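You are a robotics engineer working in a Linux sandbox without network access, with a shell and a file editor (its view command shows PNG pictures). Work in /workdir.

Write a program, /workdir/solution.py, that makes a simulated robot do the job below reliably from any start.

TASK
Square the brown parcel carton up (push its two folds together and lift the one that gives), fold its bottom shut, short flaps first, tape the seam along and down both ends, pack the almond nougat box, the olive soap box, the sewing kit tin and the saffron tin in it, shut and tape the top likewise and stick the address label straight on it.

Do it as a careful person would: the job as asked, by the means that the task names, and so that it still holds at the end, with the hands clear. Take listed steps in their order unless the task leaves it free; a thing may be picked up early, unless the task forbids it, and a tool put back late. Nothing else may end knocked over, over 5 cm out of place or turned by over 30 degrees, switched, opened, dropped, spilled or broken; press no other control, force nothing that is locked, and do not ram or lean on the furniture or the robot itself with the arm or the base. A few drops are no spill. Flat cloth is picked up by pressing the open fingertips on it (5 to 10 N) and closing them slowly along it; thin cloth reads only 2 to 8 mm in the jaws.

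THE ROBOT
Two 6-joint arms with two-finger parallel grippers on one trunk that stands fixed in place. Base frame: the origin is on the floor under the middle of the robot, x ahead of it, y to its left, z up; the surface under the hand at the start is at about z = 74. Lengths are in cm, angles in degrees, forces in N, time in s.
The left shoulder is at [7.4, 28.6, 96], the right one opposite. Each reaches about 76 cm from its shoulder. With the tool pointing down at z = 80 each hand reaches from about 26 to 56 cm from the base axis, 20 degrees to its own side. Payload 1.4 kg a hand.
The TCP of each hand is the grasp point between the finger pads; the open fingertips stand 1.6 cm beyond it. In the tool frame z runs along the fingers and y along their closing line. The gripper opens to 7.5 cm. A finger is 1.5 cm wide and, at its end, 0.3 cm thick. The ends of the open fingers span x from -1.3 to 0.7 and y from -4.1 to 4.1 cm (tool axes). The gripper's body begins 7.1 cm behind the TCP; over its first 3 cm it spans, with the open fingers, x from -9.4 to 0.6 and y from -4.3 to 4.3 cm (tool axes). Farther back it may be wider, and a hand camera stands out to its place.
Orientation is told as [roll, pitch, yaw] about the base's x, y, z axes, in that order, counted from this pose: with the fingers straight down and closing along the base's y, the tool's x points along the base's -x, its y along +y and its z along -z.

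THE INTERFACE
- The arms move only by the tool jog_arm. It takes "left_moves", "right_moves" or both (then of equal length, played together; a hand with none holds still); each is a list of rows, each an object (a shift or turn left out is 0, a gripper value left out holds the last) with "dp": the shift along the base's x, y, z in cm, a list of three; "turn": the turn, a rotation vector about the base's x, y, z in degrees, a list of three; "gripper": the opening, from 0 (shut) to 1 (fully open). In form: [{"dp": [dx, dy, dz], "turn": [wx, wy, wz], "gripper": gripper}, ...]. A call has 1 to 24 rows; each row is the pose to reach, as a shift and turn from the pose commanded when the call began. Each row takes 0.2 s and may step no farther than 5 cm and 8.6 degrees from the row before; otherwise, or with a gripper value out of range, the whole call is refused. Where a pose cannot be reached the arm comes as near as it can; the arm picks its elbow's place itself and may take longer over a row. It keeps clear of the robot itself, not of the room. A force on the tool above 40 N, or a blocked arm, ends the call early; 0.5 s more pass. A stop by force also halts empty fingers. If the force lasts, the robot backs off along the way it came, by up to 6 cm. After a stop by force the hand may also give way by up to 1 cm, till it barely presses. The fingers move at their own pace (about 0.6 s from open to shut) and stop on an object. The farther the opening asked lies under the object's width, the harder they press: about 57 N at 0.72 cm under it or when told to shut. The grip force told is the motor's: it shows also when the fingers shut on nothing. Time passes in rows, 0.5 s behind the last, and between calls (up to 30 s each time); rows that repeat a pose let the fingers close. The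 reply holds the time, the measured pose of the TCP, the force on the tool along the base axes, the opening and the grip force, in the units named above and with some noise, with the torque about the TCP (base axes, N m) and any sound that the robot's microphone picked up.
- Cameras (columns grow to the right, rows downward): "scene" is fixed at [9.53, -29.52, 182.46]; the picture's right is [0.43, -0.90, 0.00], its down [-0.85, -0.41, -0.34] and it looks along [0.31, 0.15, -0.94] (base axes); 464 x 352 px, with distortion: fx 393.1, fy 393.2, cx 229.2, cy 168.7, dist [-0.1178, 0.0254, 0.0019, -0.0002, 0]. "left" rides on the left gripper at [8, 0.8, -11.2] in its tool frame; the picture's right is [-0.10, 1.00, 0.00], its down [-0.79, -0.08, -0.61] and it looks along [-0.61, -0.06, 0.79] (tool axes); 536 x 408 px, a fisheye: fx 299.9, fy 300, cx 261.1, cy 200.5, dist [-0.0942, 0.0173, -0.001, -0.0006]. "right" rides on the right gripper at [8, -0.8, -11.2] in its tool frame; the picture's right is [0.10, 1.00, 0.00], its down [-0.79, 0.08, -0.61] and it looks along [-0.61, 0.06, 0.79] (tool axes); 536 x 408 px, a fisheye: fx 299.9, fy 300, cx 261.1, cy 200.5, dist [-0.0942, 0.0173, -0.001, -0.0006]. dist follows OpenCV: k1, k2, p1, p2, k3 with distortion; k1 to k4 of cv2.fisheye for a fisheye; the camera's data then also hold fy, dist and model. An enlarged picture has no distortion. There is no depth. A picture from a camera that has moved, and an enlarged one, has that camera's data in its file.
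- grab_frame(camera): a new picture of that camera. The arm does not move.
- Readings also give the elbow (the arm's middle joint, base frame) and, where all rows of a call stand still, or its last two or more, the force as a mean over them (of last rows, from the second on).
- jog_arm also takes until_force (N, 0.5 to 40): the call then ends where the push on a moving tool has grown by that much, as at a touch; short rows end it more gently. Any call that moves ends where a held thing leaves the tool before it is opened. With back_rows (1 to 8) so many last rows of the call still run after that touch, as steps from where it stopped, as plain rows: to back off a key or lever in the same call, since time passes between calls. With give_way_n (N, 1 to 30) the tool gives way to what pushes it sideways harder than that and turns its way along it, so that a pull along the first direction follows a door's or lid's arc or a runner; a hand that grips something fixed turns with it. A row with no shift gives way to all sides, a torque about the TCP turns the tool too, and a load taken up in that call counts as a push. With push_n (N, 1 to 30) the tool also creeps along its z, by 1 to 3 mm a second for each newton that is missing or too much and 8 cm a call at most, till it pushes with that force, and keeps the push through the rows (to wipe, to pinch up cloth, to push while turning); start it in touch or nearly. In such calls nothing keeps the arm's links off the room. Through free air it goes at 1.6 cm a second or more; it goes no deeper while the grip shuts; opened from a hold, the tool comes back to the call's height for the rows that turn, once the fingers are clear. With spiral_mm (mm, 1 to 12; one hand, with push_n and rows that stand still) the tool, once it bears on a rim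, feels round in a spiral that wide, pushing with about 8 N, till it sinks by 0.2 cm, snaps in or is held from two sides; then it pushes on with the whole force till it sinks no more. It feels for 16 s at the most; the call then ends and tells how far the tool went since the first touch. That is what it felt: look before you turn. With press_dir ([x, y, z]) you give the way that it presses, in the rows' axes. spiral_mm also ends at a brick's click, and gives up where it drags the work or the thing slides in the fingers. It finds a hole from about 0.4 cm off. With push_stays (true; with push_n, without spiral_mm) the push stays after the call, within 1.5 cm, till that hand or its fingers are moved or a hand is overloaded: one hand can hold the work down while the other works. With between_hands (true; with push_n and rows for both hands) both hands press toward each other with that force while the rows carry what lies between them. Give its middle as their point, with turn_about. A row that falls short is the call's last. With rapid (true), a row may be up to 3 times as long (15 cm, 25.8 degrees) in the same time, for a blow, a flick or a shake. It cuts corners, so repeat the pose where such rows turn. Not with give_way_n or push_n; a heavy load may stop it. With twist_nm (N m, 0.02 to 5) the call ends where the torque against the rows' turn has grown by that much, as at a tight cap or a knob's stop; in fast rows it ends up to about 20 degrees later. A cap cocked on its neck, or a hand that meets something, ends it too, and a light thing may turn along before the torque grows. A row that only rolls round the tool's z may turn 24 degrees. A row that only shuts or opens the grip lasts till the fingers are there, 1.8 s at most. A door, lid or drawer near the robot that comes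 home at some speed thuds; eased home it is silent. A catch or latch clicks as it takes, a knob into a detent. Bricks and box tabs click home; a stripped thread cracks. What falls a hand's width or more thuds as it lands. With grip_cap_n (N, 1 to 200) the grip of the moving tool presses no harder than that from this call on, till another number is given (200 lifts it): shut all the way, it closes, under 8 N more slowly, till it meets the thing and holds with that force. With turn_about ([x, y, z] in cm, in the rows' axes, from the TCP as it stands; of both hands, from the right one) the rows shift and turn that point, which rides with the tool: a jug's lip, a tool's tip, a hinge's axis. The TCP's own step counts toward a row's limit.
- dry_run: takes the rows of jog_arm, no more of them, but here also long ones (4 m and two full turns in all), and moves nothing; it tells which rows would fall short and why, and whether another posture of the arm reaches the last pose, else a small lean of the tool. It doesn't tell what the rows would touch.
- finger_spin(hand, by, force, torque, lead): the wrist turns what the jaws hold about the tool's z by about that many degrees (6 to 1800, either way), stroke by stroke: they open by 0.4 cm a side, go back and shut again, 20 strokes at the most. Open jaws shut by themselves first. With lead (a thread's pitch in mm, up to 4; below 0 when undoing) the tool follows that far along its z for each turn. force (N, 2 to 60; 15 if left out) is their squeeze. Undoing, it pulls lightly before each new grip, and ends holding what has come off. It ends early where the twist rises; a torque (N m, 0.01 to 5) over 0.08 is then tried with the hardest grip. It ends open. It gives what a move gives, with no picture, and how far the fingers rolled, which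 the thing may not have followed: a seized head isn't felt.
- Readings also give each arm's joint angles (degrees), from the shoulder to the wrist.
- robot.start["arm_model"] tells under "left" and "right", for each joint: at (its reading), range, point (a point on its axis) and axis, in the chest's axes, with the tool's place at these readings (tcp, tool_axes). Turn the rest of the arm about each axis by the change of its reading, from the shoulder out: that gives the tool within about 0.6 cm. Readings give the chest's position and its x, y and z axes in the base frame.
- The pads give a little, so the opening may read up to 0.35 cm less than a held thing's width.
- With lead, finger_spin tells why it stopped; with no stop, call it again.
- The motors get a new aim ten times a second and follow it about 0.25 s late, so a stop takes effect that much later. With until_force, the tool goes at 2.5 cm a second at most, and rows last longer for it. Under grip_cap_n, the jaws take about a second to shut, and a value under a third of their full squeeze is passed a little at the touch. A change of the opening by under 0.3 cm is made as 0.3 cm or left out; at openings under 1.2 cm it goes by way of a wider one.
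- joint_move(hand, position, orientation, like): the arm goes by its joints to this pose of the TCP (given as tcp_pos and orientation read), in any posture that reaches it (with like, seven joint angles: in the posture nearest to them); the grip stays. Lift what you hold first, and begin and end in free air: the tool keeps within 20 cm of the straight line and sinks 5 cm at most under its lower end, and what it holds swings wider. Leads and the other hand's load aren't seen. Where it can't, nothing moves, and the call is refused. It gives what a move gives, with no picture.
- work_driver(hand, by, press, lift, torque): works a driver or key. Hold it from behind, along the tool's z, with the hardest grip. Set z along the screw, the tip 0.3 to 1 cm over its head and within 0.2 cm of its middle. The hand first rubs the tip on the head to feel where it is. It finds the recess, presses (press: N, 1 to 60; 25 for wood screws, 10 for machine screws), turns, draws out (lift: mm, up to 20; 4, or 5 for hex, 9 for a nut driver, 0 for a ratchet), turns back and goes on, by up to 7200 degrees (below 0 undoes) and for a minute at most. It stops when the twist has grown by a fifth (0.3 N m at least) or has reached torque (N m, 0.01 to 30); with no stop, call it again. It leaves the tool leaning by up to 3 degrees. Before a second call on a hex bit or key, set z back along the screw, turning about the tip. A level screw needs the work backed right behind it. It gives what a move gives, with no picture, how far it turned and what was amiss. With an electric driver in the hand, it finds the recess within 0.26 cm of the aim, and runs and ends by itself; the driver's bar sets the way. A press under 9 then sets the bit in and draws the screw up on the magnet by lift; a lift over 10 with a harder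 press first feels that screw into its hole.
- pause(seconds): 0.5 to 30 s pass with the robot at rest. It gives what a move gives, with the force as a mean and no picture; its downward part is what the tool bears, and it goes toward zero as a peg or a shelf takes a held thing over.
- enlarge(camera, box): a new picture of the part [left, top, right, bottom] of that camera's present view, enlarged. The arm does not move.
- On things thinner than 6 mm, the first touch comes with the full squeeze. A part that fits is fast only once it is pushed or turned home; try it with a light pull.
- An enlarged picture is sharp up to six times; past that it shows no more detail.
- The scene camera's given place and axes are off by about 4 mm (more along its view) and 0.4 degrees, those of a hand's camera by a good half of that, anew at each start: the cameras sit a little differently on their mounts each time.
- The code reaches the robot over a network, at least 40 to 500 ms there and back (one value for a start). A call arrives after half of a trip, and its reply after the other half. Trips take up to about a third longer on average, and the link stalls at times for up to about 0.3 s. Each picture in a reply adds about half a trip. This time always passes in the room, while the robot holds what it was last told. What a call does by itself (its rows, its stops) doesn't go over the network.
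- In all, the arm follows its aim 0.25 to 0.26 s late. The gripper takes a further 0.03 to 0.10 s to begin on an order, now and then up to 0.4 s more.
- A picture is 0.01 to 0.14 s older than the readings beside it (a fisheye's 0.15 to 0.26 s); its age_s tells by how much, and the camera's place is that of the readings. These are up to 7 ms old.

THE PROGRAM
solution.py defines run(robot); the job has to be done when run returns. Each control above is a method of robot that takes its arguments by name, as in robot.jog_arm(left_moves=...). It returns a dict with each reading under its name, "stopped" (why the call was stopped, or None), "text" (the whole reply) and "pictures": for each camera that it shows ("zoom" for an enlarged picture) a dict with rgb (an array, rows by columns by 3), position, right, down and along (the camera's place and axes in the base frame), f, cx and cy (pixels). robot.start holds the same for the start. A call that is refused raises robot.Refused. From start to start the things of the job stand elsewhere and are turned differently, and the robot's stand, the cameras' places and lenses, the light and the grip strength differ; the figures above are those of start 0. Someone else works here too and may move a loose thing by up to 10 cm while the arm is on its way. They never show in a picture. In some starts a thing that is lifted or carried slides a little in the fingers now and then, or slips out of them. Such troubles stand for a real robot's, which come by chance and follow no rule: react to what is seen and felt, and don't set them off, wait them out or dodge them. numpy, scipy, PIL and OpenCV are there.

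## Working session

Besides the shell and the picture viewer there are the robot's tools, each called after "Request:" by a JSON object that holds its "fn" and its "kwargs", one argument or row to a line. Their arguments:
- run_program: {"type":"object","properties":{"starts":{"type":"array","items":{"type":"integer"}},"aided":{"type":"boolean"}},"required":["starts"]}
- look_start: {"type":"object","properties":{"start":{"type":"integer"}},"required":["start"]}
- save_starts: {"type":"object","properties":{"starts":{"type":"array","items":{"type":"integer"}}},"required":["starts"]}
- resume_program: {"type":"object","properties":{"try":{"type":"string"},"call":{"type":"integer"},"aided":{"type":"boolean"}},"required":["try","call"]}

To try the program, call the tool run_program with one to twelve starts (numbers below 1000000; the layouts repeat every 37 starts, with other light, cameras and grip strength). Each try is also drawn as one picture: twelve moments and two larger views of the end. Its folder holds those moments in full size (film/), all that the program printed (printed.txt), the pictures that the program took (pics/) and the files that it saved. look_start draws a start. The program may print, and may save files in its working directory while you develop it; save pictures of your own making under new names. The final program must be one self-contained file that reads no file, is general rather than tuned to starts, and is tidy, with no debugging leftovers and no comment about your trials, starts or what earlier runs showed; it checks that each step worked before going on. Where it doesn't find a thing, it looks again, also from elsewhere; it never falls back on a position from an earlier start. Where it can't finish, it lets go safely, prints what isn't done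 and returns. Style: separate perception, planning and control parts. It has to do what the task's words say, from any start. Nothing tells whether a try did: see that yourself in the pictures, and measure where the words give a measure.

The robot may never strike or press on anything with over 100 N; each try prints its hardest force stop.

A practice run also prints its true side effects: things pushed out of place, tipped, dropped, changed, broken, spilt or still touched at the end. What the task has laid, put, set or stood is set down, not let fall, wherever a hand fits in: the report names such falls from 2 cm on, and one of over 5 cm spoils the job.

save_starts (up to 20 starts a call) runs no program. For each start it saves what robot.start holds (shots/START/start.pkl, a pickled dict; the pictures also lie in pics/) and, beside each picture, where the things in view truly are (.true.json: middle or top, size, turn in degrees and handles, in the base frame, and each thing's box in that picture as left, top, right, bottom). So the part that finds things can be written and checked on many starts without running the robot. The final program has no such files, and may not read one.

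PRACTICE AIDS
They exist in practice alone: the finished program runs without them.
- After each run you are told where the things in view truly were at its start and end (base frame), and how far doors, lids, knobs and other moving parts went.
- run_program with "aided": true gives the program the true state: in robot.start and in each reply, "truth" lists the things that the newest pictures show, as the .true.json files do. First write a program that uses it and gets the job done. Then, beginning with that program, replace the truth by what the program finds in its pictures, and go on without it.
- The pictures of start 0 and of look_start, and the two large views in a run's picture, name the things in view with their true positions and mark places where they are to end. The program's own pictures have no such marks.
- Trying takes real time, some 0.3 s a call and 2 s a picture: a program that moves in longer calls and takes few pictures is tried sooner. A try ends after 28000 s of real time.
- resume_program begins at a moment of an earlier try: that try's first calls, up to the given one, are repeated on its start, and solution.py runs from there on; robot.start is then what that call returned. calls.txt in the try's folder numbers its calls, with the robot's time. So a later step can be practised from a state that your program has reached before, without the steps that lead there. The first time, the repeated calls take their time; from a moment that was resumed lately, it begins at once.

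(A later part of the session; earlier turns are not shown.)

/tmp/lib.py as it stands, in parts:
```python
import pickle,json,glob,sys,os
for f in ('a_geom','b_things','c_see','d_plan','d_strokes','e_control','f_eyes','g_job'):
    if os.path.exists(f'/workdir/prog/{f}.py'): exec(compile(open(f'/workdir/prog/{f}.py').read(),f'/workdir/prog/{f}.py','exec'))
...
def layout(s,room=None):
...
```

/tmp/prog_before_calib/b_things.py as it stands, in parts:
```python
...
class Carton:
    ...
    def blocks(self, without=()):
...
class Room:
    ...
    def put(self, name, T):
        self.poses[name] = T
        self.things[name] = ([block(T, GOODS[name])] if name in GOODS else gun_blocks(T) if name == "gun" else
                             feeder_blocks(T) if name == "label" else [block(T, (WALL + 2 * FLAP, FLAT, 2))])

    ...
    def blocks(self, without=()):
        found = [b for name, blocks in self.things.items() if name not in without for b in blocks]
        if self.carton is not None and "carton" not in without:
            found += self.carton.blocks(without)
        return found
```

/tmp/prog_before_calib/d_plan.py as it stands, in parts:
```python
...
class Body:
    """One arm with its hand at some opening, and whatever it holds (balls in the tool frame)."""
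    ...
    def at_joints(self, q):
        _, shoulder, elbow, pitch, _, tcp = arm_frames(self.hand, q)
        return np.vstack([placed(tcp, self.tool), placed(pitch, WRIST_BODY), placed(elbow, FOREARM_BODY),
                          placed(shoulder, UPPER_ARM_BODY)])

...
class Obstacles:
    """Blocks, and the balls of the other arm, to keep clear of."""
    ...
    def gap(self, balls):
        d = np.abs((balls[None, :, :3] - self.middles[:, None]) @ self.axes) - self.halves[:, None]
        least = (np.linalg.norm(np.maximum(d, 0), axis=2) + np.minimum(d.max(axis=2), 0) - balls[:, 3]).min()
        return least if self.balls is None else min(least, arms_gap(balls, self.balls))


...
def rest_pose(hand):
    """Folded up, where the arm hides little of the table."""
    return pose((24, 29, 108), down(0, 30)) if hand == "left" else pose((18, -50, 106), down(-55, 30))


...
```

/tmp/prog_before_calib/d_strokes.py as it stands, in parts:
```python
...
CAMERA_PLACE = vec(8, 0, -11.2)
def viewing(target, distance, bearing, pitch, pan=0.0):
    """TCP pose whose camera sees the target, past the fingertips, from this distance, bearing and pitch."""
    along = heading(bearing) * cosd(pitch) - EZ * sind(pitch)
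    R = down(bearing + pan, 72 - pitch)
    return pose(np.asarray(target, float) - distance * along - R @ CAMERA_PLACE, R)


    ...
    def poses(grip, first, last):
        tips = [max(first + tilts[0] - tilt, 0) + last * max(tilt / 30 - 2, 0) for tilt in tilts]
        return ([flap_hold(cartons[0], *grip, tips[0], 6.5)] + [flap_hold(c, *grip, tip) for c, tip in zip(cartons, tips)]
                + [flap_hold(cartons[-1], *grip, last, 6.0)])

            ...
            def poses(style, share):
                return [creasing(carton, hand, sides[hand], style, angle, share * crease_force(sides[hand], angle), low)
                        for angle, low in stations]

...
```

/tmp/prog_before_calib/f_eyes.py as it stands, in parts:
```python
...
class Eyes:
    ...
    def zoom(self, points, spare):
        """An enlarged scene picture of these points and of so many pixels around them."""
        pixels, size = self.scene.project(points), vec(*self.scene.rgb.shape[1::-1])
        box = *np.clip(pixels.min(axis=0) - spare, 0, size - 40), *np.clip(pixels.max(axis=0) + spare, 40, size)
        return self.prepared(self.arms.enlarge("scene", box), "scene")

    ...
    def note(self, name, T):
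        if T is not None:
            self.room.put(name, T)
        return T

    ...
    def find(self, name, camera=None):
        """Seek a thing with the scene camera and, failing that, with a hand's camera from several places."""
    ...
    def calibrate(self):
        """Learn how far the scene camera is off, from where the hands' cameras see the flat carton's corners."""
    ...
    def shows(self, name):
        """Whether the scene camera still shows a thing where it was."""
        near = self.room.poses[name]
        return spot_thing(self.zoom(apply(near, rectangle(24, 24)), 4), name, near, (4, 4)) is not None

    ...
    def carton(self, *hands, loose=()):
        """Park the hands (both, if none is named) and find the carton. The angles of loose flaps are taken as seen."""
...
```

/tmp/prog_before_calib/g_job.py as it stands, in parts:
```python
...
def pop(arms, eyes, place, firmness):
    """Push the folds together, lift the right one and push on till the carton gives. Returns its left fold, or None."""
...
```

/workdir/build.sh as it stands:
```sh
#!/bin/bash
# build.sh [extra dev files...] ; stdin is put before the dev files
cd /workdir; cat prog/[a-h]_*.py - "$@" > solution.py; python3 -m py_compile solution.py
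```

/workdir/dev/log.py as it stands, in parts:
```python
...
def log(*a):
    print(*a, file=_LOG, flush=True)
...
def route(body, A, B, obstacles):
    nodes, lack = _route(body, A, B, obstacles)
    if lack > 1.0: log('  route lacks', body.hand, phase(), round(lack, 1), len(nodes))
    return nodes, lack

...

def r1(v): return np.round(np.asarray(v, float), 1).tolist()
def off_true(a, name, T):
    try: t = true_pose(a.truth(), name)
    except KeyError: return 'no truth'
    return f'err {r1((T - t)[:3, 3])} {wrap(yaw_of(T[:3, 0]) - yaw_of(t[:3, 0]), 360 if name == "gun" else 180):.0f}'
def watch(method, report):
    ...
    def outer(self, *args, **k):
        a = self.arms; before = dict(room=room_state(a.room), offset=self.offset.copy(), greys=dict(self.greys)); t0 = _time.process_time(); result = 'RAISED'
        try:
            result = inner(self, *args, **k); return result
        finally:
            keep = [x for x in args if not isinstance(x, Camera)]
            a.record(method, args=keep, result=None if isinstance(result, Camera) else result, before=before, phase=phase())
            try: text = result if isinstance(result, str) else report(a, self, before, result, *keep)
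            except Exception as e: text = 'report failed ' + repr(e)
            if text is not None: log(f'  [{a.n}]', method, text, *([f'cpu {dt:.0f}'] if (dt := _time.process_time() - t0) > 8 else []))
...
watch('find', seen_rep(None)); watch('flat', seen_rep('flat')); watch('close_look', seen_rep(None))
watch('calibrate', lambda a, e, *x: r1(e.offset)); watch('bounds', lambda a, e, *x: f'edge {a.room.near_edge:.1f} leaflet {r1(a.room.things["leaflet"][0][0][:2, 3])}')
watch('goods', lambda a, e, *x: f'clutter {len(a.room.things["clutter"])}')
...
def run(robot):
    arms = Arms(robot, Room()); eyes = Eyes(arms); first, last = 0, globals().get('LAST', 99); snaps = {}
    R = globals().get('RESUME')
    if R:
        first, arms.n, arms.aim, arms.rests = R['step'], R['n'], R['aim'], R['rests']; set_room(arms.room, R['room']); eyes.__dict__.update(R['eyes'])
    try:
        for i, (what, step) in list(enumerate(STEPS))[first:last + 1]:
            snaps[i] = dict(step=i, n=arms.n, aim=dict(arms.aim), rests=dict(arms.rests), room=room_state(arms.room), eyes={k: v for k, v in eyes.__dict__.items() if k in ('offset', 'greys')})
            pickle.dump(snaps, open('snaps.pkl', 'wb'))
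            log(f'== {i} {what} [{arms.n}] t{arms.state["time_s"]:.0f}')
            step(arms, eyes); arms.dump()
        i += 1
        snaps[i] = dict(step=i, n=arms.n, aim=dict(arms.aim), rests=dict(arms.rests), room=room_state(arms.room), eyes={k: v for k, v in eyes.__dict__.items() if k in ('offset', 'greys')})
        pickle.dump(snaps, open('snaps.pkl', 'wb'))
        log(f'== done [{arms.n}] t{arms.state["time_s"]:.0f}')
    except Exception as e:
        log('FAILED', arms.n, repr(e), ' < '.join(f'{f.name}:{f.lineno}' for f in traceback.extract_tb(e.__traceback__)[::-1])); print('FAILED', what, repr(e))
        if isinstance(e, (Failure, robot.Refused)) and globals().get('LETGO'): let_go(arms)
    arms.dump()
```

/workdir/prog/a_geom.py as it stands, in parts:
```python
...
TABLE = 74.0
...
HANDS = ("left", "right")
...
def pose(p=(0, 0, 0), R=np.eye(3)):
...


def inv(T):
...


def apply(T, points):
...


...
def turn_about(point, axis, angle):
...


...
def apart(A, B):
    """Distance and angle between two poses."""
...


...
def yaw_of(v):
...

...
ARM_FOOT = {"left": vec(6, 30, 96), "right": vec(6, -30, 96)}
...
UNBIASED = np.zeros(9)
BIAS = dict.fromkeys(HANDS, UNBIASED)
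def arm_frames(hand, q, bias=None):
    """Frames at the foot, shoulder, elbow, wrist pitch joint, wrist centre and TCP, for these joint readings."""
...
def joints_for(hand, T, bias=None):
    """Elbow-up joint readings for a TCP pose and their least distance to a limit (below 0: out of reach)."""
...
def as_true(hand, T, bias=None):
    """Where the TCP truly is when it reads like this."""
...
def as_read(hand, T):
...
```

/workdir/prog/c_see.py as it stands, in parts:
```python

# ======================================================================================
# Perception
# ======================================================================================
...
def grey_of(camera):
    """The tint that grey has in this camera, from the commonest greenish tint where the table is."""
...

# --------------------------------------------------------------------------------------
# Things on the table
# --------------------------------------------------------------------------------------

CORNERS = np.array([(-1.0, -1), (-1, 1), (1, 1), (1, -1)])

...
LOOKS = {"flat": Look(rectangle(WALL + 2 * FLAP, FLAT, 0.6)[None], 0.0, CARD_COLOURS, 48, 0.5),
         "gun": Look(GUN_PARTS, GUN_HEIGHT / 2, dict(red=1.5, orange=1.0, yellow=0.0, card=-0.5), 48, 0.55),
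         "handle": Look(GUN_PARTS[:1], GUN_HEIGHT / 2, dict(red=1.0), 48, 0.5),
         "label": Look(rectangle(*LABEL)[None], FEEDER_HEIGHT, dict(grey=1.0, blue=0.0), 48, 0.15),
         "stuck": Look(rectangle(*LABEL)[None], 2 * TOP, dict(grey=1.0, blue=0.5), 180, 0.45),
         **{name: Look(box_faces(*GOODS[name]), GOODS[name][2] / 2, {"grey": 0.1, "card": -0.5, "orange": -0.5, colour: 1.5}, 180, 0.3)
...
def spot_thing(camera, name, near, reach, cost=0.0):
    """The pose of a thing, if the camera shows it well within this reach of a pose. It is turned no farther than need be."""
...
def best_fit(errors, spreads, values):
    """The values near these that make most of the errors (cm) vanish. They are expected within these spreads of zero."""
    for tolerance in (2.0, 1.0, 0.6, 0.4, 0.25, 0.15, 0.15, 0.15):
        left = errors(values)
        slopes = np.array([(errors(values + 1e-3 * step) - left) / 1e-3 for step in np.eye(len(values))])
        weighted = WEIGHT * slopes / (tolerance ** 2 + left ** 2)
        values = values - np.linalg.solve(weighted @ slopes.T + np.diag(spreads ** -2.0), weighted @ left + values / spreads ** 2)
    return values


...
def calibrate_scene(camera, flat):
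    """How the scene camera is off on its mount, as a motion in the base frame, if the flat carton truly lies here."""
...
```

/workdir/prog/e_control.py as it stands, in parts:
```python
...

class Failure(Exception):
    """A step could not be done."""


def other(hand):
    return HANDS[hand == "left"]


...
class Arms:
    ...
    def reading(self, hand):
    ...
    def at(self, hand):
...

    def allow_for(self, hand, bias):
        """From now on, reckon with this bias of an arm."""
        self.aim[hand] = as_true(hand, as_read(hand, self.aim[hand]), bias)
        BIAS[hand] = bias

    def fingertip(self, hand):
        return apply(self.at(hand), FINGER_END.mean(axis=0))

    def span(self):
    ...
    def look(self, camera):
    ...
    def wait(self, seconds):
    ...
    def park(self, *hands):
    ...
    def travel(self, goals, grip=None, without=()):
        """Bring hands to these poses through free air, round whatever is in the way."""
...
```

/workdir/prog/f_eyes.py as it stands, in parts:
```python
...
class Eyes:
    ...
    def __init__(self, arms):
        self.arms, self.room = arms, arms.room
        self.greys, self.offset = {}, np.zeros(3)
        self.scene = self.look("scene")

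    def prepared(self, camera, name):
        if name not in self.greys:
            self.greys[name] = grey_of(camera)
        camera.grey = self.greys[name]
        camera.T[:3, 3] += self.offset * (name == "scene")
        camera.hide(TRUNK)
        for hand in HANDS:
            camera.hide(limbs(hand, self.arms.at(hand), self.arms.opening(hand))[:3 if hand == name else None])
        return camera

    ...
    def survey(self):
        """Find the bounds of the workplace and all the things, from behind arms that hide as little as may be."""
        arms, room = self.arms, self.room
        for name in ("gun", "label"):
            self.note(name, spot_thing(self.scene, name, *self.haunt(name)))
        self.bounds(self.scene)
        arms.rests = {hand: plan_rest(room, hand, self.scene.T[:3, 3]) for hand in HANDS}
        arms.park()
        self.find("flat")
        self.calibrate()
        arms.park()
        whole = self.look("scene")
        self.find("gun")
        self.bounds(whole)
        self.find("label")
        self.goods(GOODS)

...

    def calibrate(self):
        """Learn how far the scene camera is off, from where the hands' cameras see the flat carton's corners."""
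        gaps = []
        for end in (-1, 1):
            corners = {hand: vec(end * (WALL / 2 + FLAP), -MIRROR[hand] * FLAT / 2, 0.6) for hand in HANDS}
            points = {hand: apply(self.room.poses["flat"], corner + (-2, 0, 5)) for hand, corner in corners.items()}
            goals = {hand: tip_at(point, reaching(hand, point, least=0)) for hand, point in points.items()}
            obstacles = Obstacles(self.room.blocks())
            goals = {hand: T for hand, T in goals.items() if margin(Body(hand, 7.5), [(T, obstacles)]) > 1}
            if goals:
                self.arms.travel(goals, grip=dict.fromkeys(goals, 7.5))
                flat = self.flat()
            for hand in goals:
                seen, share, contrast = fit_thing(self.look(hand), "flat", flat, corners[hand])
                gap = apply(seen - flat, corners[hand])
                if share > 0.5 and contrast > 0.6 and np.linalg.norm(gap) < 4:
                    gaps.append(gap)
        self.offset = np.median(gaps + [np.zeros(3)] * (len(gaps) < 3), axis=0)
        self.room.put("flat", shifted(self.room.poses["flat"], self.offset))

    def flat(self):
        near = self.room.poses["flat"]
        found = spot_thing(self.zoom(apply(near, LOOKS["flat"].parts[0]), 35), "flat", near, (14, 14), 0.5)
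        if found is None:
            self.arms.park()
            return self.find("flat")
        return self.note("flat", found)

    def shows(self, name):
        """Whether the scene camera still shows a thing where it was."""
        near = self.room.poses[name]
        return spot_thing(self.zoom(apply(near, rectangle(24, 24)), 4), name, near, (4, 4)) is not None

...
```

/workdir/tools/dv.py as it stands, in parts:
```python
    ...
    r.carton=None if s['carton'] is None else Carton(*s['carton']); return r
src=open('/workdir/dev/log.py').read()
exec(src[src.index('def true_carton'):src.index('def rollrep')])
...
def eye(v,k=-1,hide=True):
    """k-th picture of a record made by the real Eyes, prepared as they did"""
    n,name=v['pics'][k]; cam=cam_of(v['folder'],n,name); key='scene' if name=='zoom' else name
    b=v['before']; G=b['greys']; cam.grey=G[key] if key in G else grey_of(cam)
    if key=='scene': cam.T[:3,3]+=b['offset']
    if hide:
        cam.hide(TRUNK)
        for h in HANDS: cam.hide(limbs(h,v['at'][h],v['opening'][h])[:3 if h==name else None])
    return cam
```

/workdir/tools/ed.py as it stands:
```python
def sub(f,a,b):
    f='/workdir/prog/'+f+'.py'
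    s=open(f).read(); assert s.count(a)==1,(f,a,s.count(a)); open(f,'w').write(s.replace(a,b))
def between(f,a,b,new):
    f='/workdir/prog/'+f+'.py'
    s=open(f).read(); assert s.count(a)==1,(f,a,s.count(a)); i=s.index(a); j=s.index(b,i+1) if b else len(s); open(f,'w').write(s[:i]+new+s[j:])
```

```bash
cd /workdir; export OMP_NUM_THREADS=1 OPENBLAS_NUM_THREADS=1; cat > /tmp/e1.py <<'E'
exec(open('/workdir/tools/ed.py').read())
sub('c_see','weighted = WEIGHT * slopes','weighted = 0.1 * slopes')
sub('d_strokes','''

# --------------------------------------------------------------------------------------
# Squaring the flat carton up
''','''

def plan_inspection(room, hand, balls, count=7):
    """Poses in postures as unlike as may be, in the order of a short tour, from which a hand's camera sees the flat carton."""
    target, body = room.poses["flat"][:3, 3], Body(hand)
    obstacles = Obstacles(room.blocks() + [span((20, -90, 60), (120, 90, TABLE + 4))], balls)
    postures = []
    for turn, pitch, distance, roll in itertools.product(range(-90, 91, 15), (42, 55, 70, 84), (27, 34, 43), range(-120, 121, 20)):
        T = viewing(target, distance, yaw_of(target - ARM_FOOT[hand]) + turn, pitch)
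        q, spare = joints_for(hand, turn_about(target, target - apply(T, CAMERA_PLACE), roll) @ T)
        if spare > 5 and abs(q[4] - 90) < 70 and obstacles.gap(body.at_joints(q)) > 5:
            postures.append(q)
    if len(postures) < count:
        raise Failure("the flat carton lies out of the arms' reach")
    places, chosen, tour = np.multiply(postures, (2, 2, 2, 1, 1, 0.7)), [0], [joints_for(hand, rest_pose(hand))[0]]
    while len(chosen) < count:
        chosen.append(np.argmax(cdist(places, places[chosen]).min(axis=1)))
    while chosen:
        chosen.sort(key=lambda k: np.abs(postures[k] - tour[-1]).max())
        tour.append(postures[chosen.pop(0)])
    return [arm_frames(hand, q)[-1] for q in tour[1:]]


# --------------------------------------------------------------------------------------
# Squaring the flat carton up
''')
sub('e_control','''class Failure(Exception):
    """A step could not be done."""


''','')
sub('a_geom','''# ======================================================================================
# Geometry''','''
class Failure(Exception):
    """A step could not be done."""


# ======================================================================================
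# Geometry''')
sub('f_eyes','self.greys, self.offset = {}, np.zeros(3)','self.greys, self.mounts = {}, dict.fromkeys(("scene", *HANDS), pose())')
sub('f_eyes','''        if name not in self.greys:
            self.greys[name] = grey_of(camera)
        camera.grey = self.greys[name]
        camera.T[:3, 3] += self.offset * (name == "scene")
''','''        if name in HANDS:
            camera.T = self.arms.at(name) @ inv(self.arms.reading(name)) @ camera.T @ self.mounts[name]
        else:
            camera.T = self.mounts[name] @ camera.T
        if name not in self.greys:
            self.greys[name] = grey_of(camera)
        camera.grey = self.greys[name]
''')
sub('f_eyes','''        self.calibrate()
        arms.park()
        whole = self.look("scene")
''','''        self.calibrate()
        whole = self.look("scene")
''')
between('f_eyes','    def calibrate(self):','    def shows(','''    def calibrate(self):
        """Learn how the arms and the cameras are off, from many views of the flat carton while it lies still."""
        arms, room = self.arms, self.room
        for attempt in range(3):
            flat, views = self.flat(), []
            for hand in HANDS:
                for T in plan_inspection(room, hand, arms.body(other(hand)).at(arms.at(other(hand)))):
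                    arms.travel({hand: T}, grip={hand: 0})
                    arms.wait(0.5)
                    camera = self.look(hand)
                    views.append((hand, arms.reading(hand), camera))
                arms.park()
            if np.less(apart(flat, self.flat()), (0.5, 1.5)).all():
                biases, mounts, flat, errors = calibrate_arms(views, flat)
                if len(errors) > 300 and np.median(errors) < 0.25:
                    break
        else:
            raise Failure("the cameras do not agree on where the flat carton lies")
        self.mounts = dict(mounts, scene=calibrate_scene(self.zoom(apply(flat, LOOKS["flat"].parts[0]), 20), flat))
        arms.allow_for(biases)
        room.put("flat", flat)

    def flat(self):
        near = self.room.poses["flat"]
        found = spot_thing(self.zoom(apply(near, LOOKS["flat"].parts[0]), 35), "flat", near, (14, 14), 0.5)
        if found is None:
            self.arms.park()
            return self.find("flat")
        return self.note("flat", found)

''')
between('e_control','    def allow_for(','    def fingertip','''    def allow_for(self, biases):
        """From now on, reckon with these biases of the arms."""
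        self.aim = {hand: as_true(hand, as_read(hand, self.aim[hand]), biases[hand]) for hand in HANDS}
        BIAS.update(biases)

''')
s=open('/workdir/dev/log.py').read()
s=s.replace("offset=self.offset.copy(), greys","mounts=dict(self.mounts), bias=dict(BIAS), greys").replace("('offset', 'greys')})","('mounts', 'greys')}, bias=dict(BIAS))").replace("eyes.__dict__.update(R['eyes'])","eyes.__dict__.update(R['eyes']); BIAS.update(R['bias'])")
s=s.replace("lambda a, e, *x: r1(e.offset))","lambda a, e, *x: f\"{[r1(BIAS[h][:6]) for h in HANDS]} flat {off_true(a, 'flat', a.room.poses['flat'])} scene {r1(apply(e.mounts['scene'], (42, 0, 74)) - (42, 0, 74))} {CAL}\")")
s=s.replace("def r1(v):","""CAL = []; _cal = calibrate_arms
def calibrate_arms(views, flat):
    r = _cal(views, flat); CAL.append((len(r[-1]), round(float(np.median(r[-1])), 2))); return r
def r1(v):""")
open('/workdir/dev/log.py','w').write(s)
s=open('/workdir/tools/dv.py').read()
s=s.replace("    if key=='scene': cam.T[:3,3]+=b['offset']\n","""    BIAS.update(b.get('bias',dict.fromkeys(HANDS,UNBIASED)))
    if 'mounts' in b: cam.T=b['mounts'][key]@cam.T if key=='scene' else v['at'][key]@inv(as_read(key,v['at'][key]))@cam.T@b['mounts'][key]
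    elif key=='scene': cam.T[:3,3]+=b['offset']
""")
open('/workdir/tools/dv.py','w').write(s)
E
python3 /tmp/e1.py; cat > /tmp/t1.py <<'E'
exec(open('/workdir/tools/lib.py').read())
import time
for s in range(37):
    room=layout(s); room.things.pop('rest'); t=time.time(); out=[]
    for h in HANDS:
        P=plan_inspection(room,h,Body(other(h)).at(rest_pose(other(h)))); Q=np.array([joints_for(h,T)[0] for T in P]); ob=Obstacles(room.blocks(),Body(other(h)).at(rest_pose(other(h))))
        lack=max(route(Body(h),a,b,ob)[1] for a,b in zip([rest_pose(h)]+P,P+[rest_pose(h)]))
        out.append(f'{np.ptp(Q,axis=0).round().astype(int)} {lack:.1f}')
    print(s,*out,'%.1fs'%(time.time()-t))
E
python3 /tmp/t1.py
```

```text
0 [ 85  94 106  66  87 219] 0.0 [107 120 103  42  87 221] 0.0 1.2s
1 [ 69  80 119  86  80 207] 0.0 [124 104  77  86  97 221] 0.0 0.9s
2 [114 101  89  84 102 221] 0.0 [ 90  96 120  75 103 217] 0.0 0.7s
3 [ 68  90 113  80  78 219] 0.0 [ 69  90 126  85  83 208] 0.0 1.1s
4 [ 75  62 110  92  88 205] 0.0 [217  94  67  35  75 207] 0.0 2.2s
5 [ 63  94 113  91  71 221] 0.0 [ 71  95 113  98  82 212] 0.0 0.7s
6 [ 76  70 114  97 109 217] 0.0 [ 98  96 118  68 111 221] 0.0 0.6s
7 [ 78  76 125  91  92 207] 0.0 [ 89 103 107  97 104 224] 0.0 0.7s
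8 [ 62  74 118  87  82 226] 0.0 [122 108  93  87 111 221] 0.0 0.7s
9 [ 41  76 118  89  62 218] 0.0 [123 108  93  87 111 221] 0.0 0.9s
10 [ 83  75 122  88  98 207] 0.0 [ 68  90 127  85  82 208] 0.0 1.1s
11 [ 63  75 115  83  84 207] 0.0 [117  99  95  87  96 221] 0.0 0.8s
12 [ 57  76 118  89  82 218] 0.0 [118 106  98  88 111 220] 0.0 0.7s
13 [ 77 105 109  55  75 210] 0.0 [ 91 104 102  90  94 212] 0.0 1.0s
14 [116 104  79  86  93 222] 0.0 [ 84  94 111  65  91 221] 0.0 0.8s
15 [ 81  93 112  65  93 217] 0.0 [101 111  85  86  86 217] 0.0 1.1s
16 [ 83  94 104  60  84 225] 0.0 [ 89 108  94  71  87 220] 0.0 1.0s
17 [ 62  66 100  88  97 212] 0.0 [ 78  93 100  55  80 222] 0.0 0.8s
18 [ 95 104  94  41  89 221] 0.0 [ 91 108  92  66  86 221] 0.0 0.8s
19 [ 75 101  92  63  81 222] 0.0 [ 89 108  94  67  87 220] 0.0 1.3s
20 [ 75 101  92  63  81 222] 0.0 [ 84 106 100  51  87 224] 0.0 1.1s
21 [ 76 100 104  81  83 218] 0.0 [ 88 109 105  96  80 213] 0.0 1.4s
22 [ 81  93 112  65  93 217] 0.0 [100 121  95  32  84 225] 0.0 1.0s
23 [ 86  87 125  85 110 211] 0.0 [ 68  80 113  78  82 208] 0.0 0.9s
24 [108 104  87  93  87 222] 0.0 [103 112 100  53  86 220] 0.0 0.9s
25 [ 73  94 104  74  74 225] 0.0 [137 111  77  67  90 210] 0.0 1.2s
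26 [ 86  87 125  85 110 211] 0.0 [117 106  99  88 112 220] 0.0 0.8s
27 [ 67  82 125  90  79 207] 0.0 [103 120 103  89  86 218] 0.0 0.7s
28 [ 75  80 113  81  92 219] 0.0 [ 90 104 104  81 104 225] 0.0 0.9s
29 [ 71  67 120  92  90 212] 0.0 [132 118  92  63  97 216] 0.0 0.8s
30 [ 81  82 120  79 107 211] 0.0 [ 68  91 116  83  78 216] 0.0 0.6s
31 [ 51  51  92  93  81 216] 0.0 [ 66  94 110  96  83 213] 0.0 0.6s
32 [ 73  94 111  97  90 213] 0.0 [ 87 107  97  88  87 220] 0.0 1.0s
33 [ 95 104  94  41  89 221] 0.0 [ 91 108  92  66  86 221] 0.0 1.0s
34 [ 93 104  96  97  90 220] 0.0 [ 99 115  93  51  78 226] 0.0 1.3s
35 [ 72  94 116  99  86 211] 0.0 [ 72  86 124  90  87 216] 0.0 1.1s
36 [ 60  77 121  90  75 209] 0.0 [141 106  82  67  95 210] 0.0 1.0s
```

```bash
cd /workdir; export OMP_NUM_THREADS=1 OPENBLAS_NUM_THREADS=1; python3 - <<'E'
exec(open('/workdir/tools/ed.py').read())
sub('d_strokes','if spare > 5 and abs(q[4] - 90) < 70 and','if spare > 5 and -40 < q[0] < 95 and abs(q[4] - 90) < 70 and')
E
echo "LAST=3" | ./build.sh dev/log.py; cat tools/lg.py; cat tools/keep.sh
```

```text
import sys,glob,re
# lg.py run step_first step_last [regex to keep] [regex to drop]
run=sorted(glob.glob(f'/workdir/runs/{sys.argv[1]}'+('' if 'start' in sys.argv[1] else '*')))
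for r in run:
    print('####',r.split('/')[-1]); step=-1
    for l in open(r+'/log.txt'):
        m=re.match(r'== (\d+)',l)
        if m: step=int(m.group(1)); continue
        if not int(sys.argv[2])<=step<=int(sys.argv[3]): continue
        if len(sys.argv)>4 and not re.search(sys.argv[4],l): continue
        if len(sys.argv)>5 and re.search(sys.argv[5],l): continue
        l=l.strip().replace("'",'').replace('left: ','L').replace('right: ','R').replace('near: ','N').replace('far: ','F').replace('/carton box','').replace('corner','c').replace(' tilt 90','').replace(' 90. ]',']').replace(', ',',')
        l=re.sub(r' +',' ',l).replace('[ ','[').replace(' ]',']'); l=re.sub(r' dz -?0\.[0-3]','',l); l=re.sub(r'(\d\.\d)\d',r'\1',l); l=re.sub(r'(\d)\.(?=[ \]])',r'\1',l).replace(' 90]',']')
        print(step,l[:150])
#!/bin/bash
# keep.sh run : copy pictures and records to data/
cd /workdir; for d in runs/$1_start*; do n=data/$(basename $d); mkdir -p $n; cp -r $d/pics $d/views.pkl $d/calls.txt $n/; done
```

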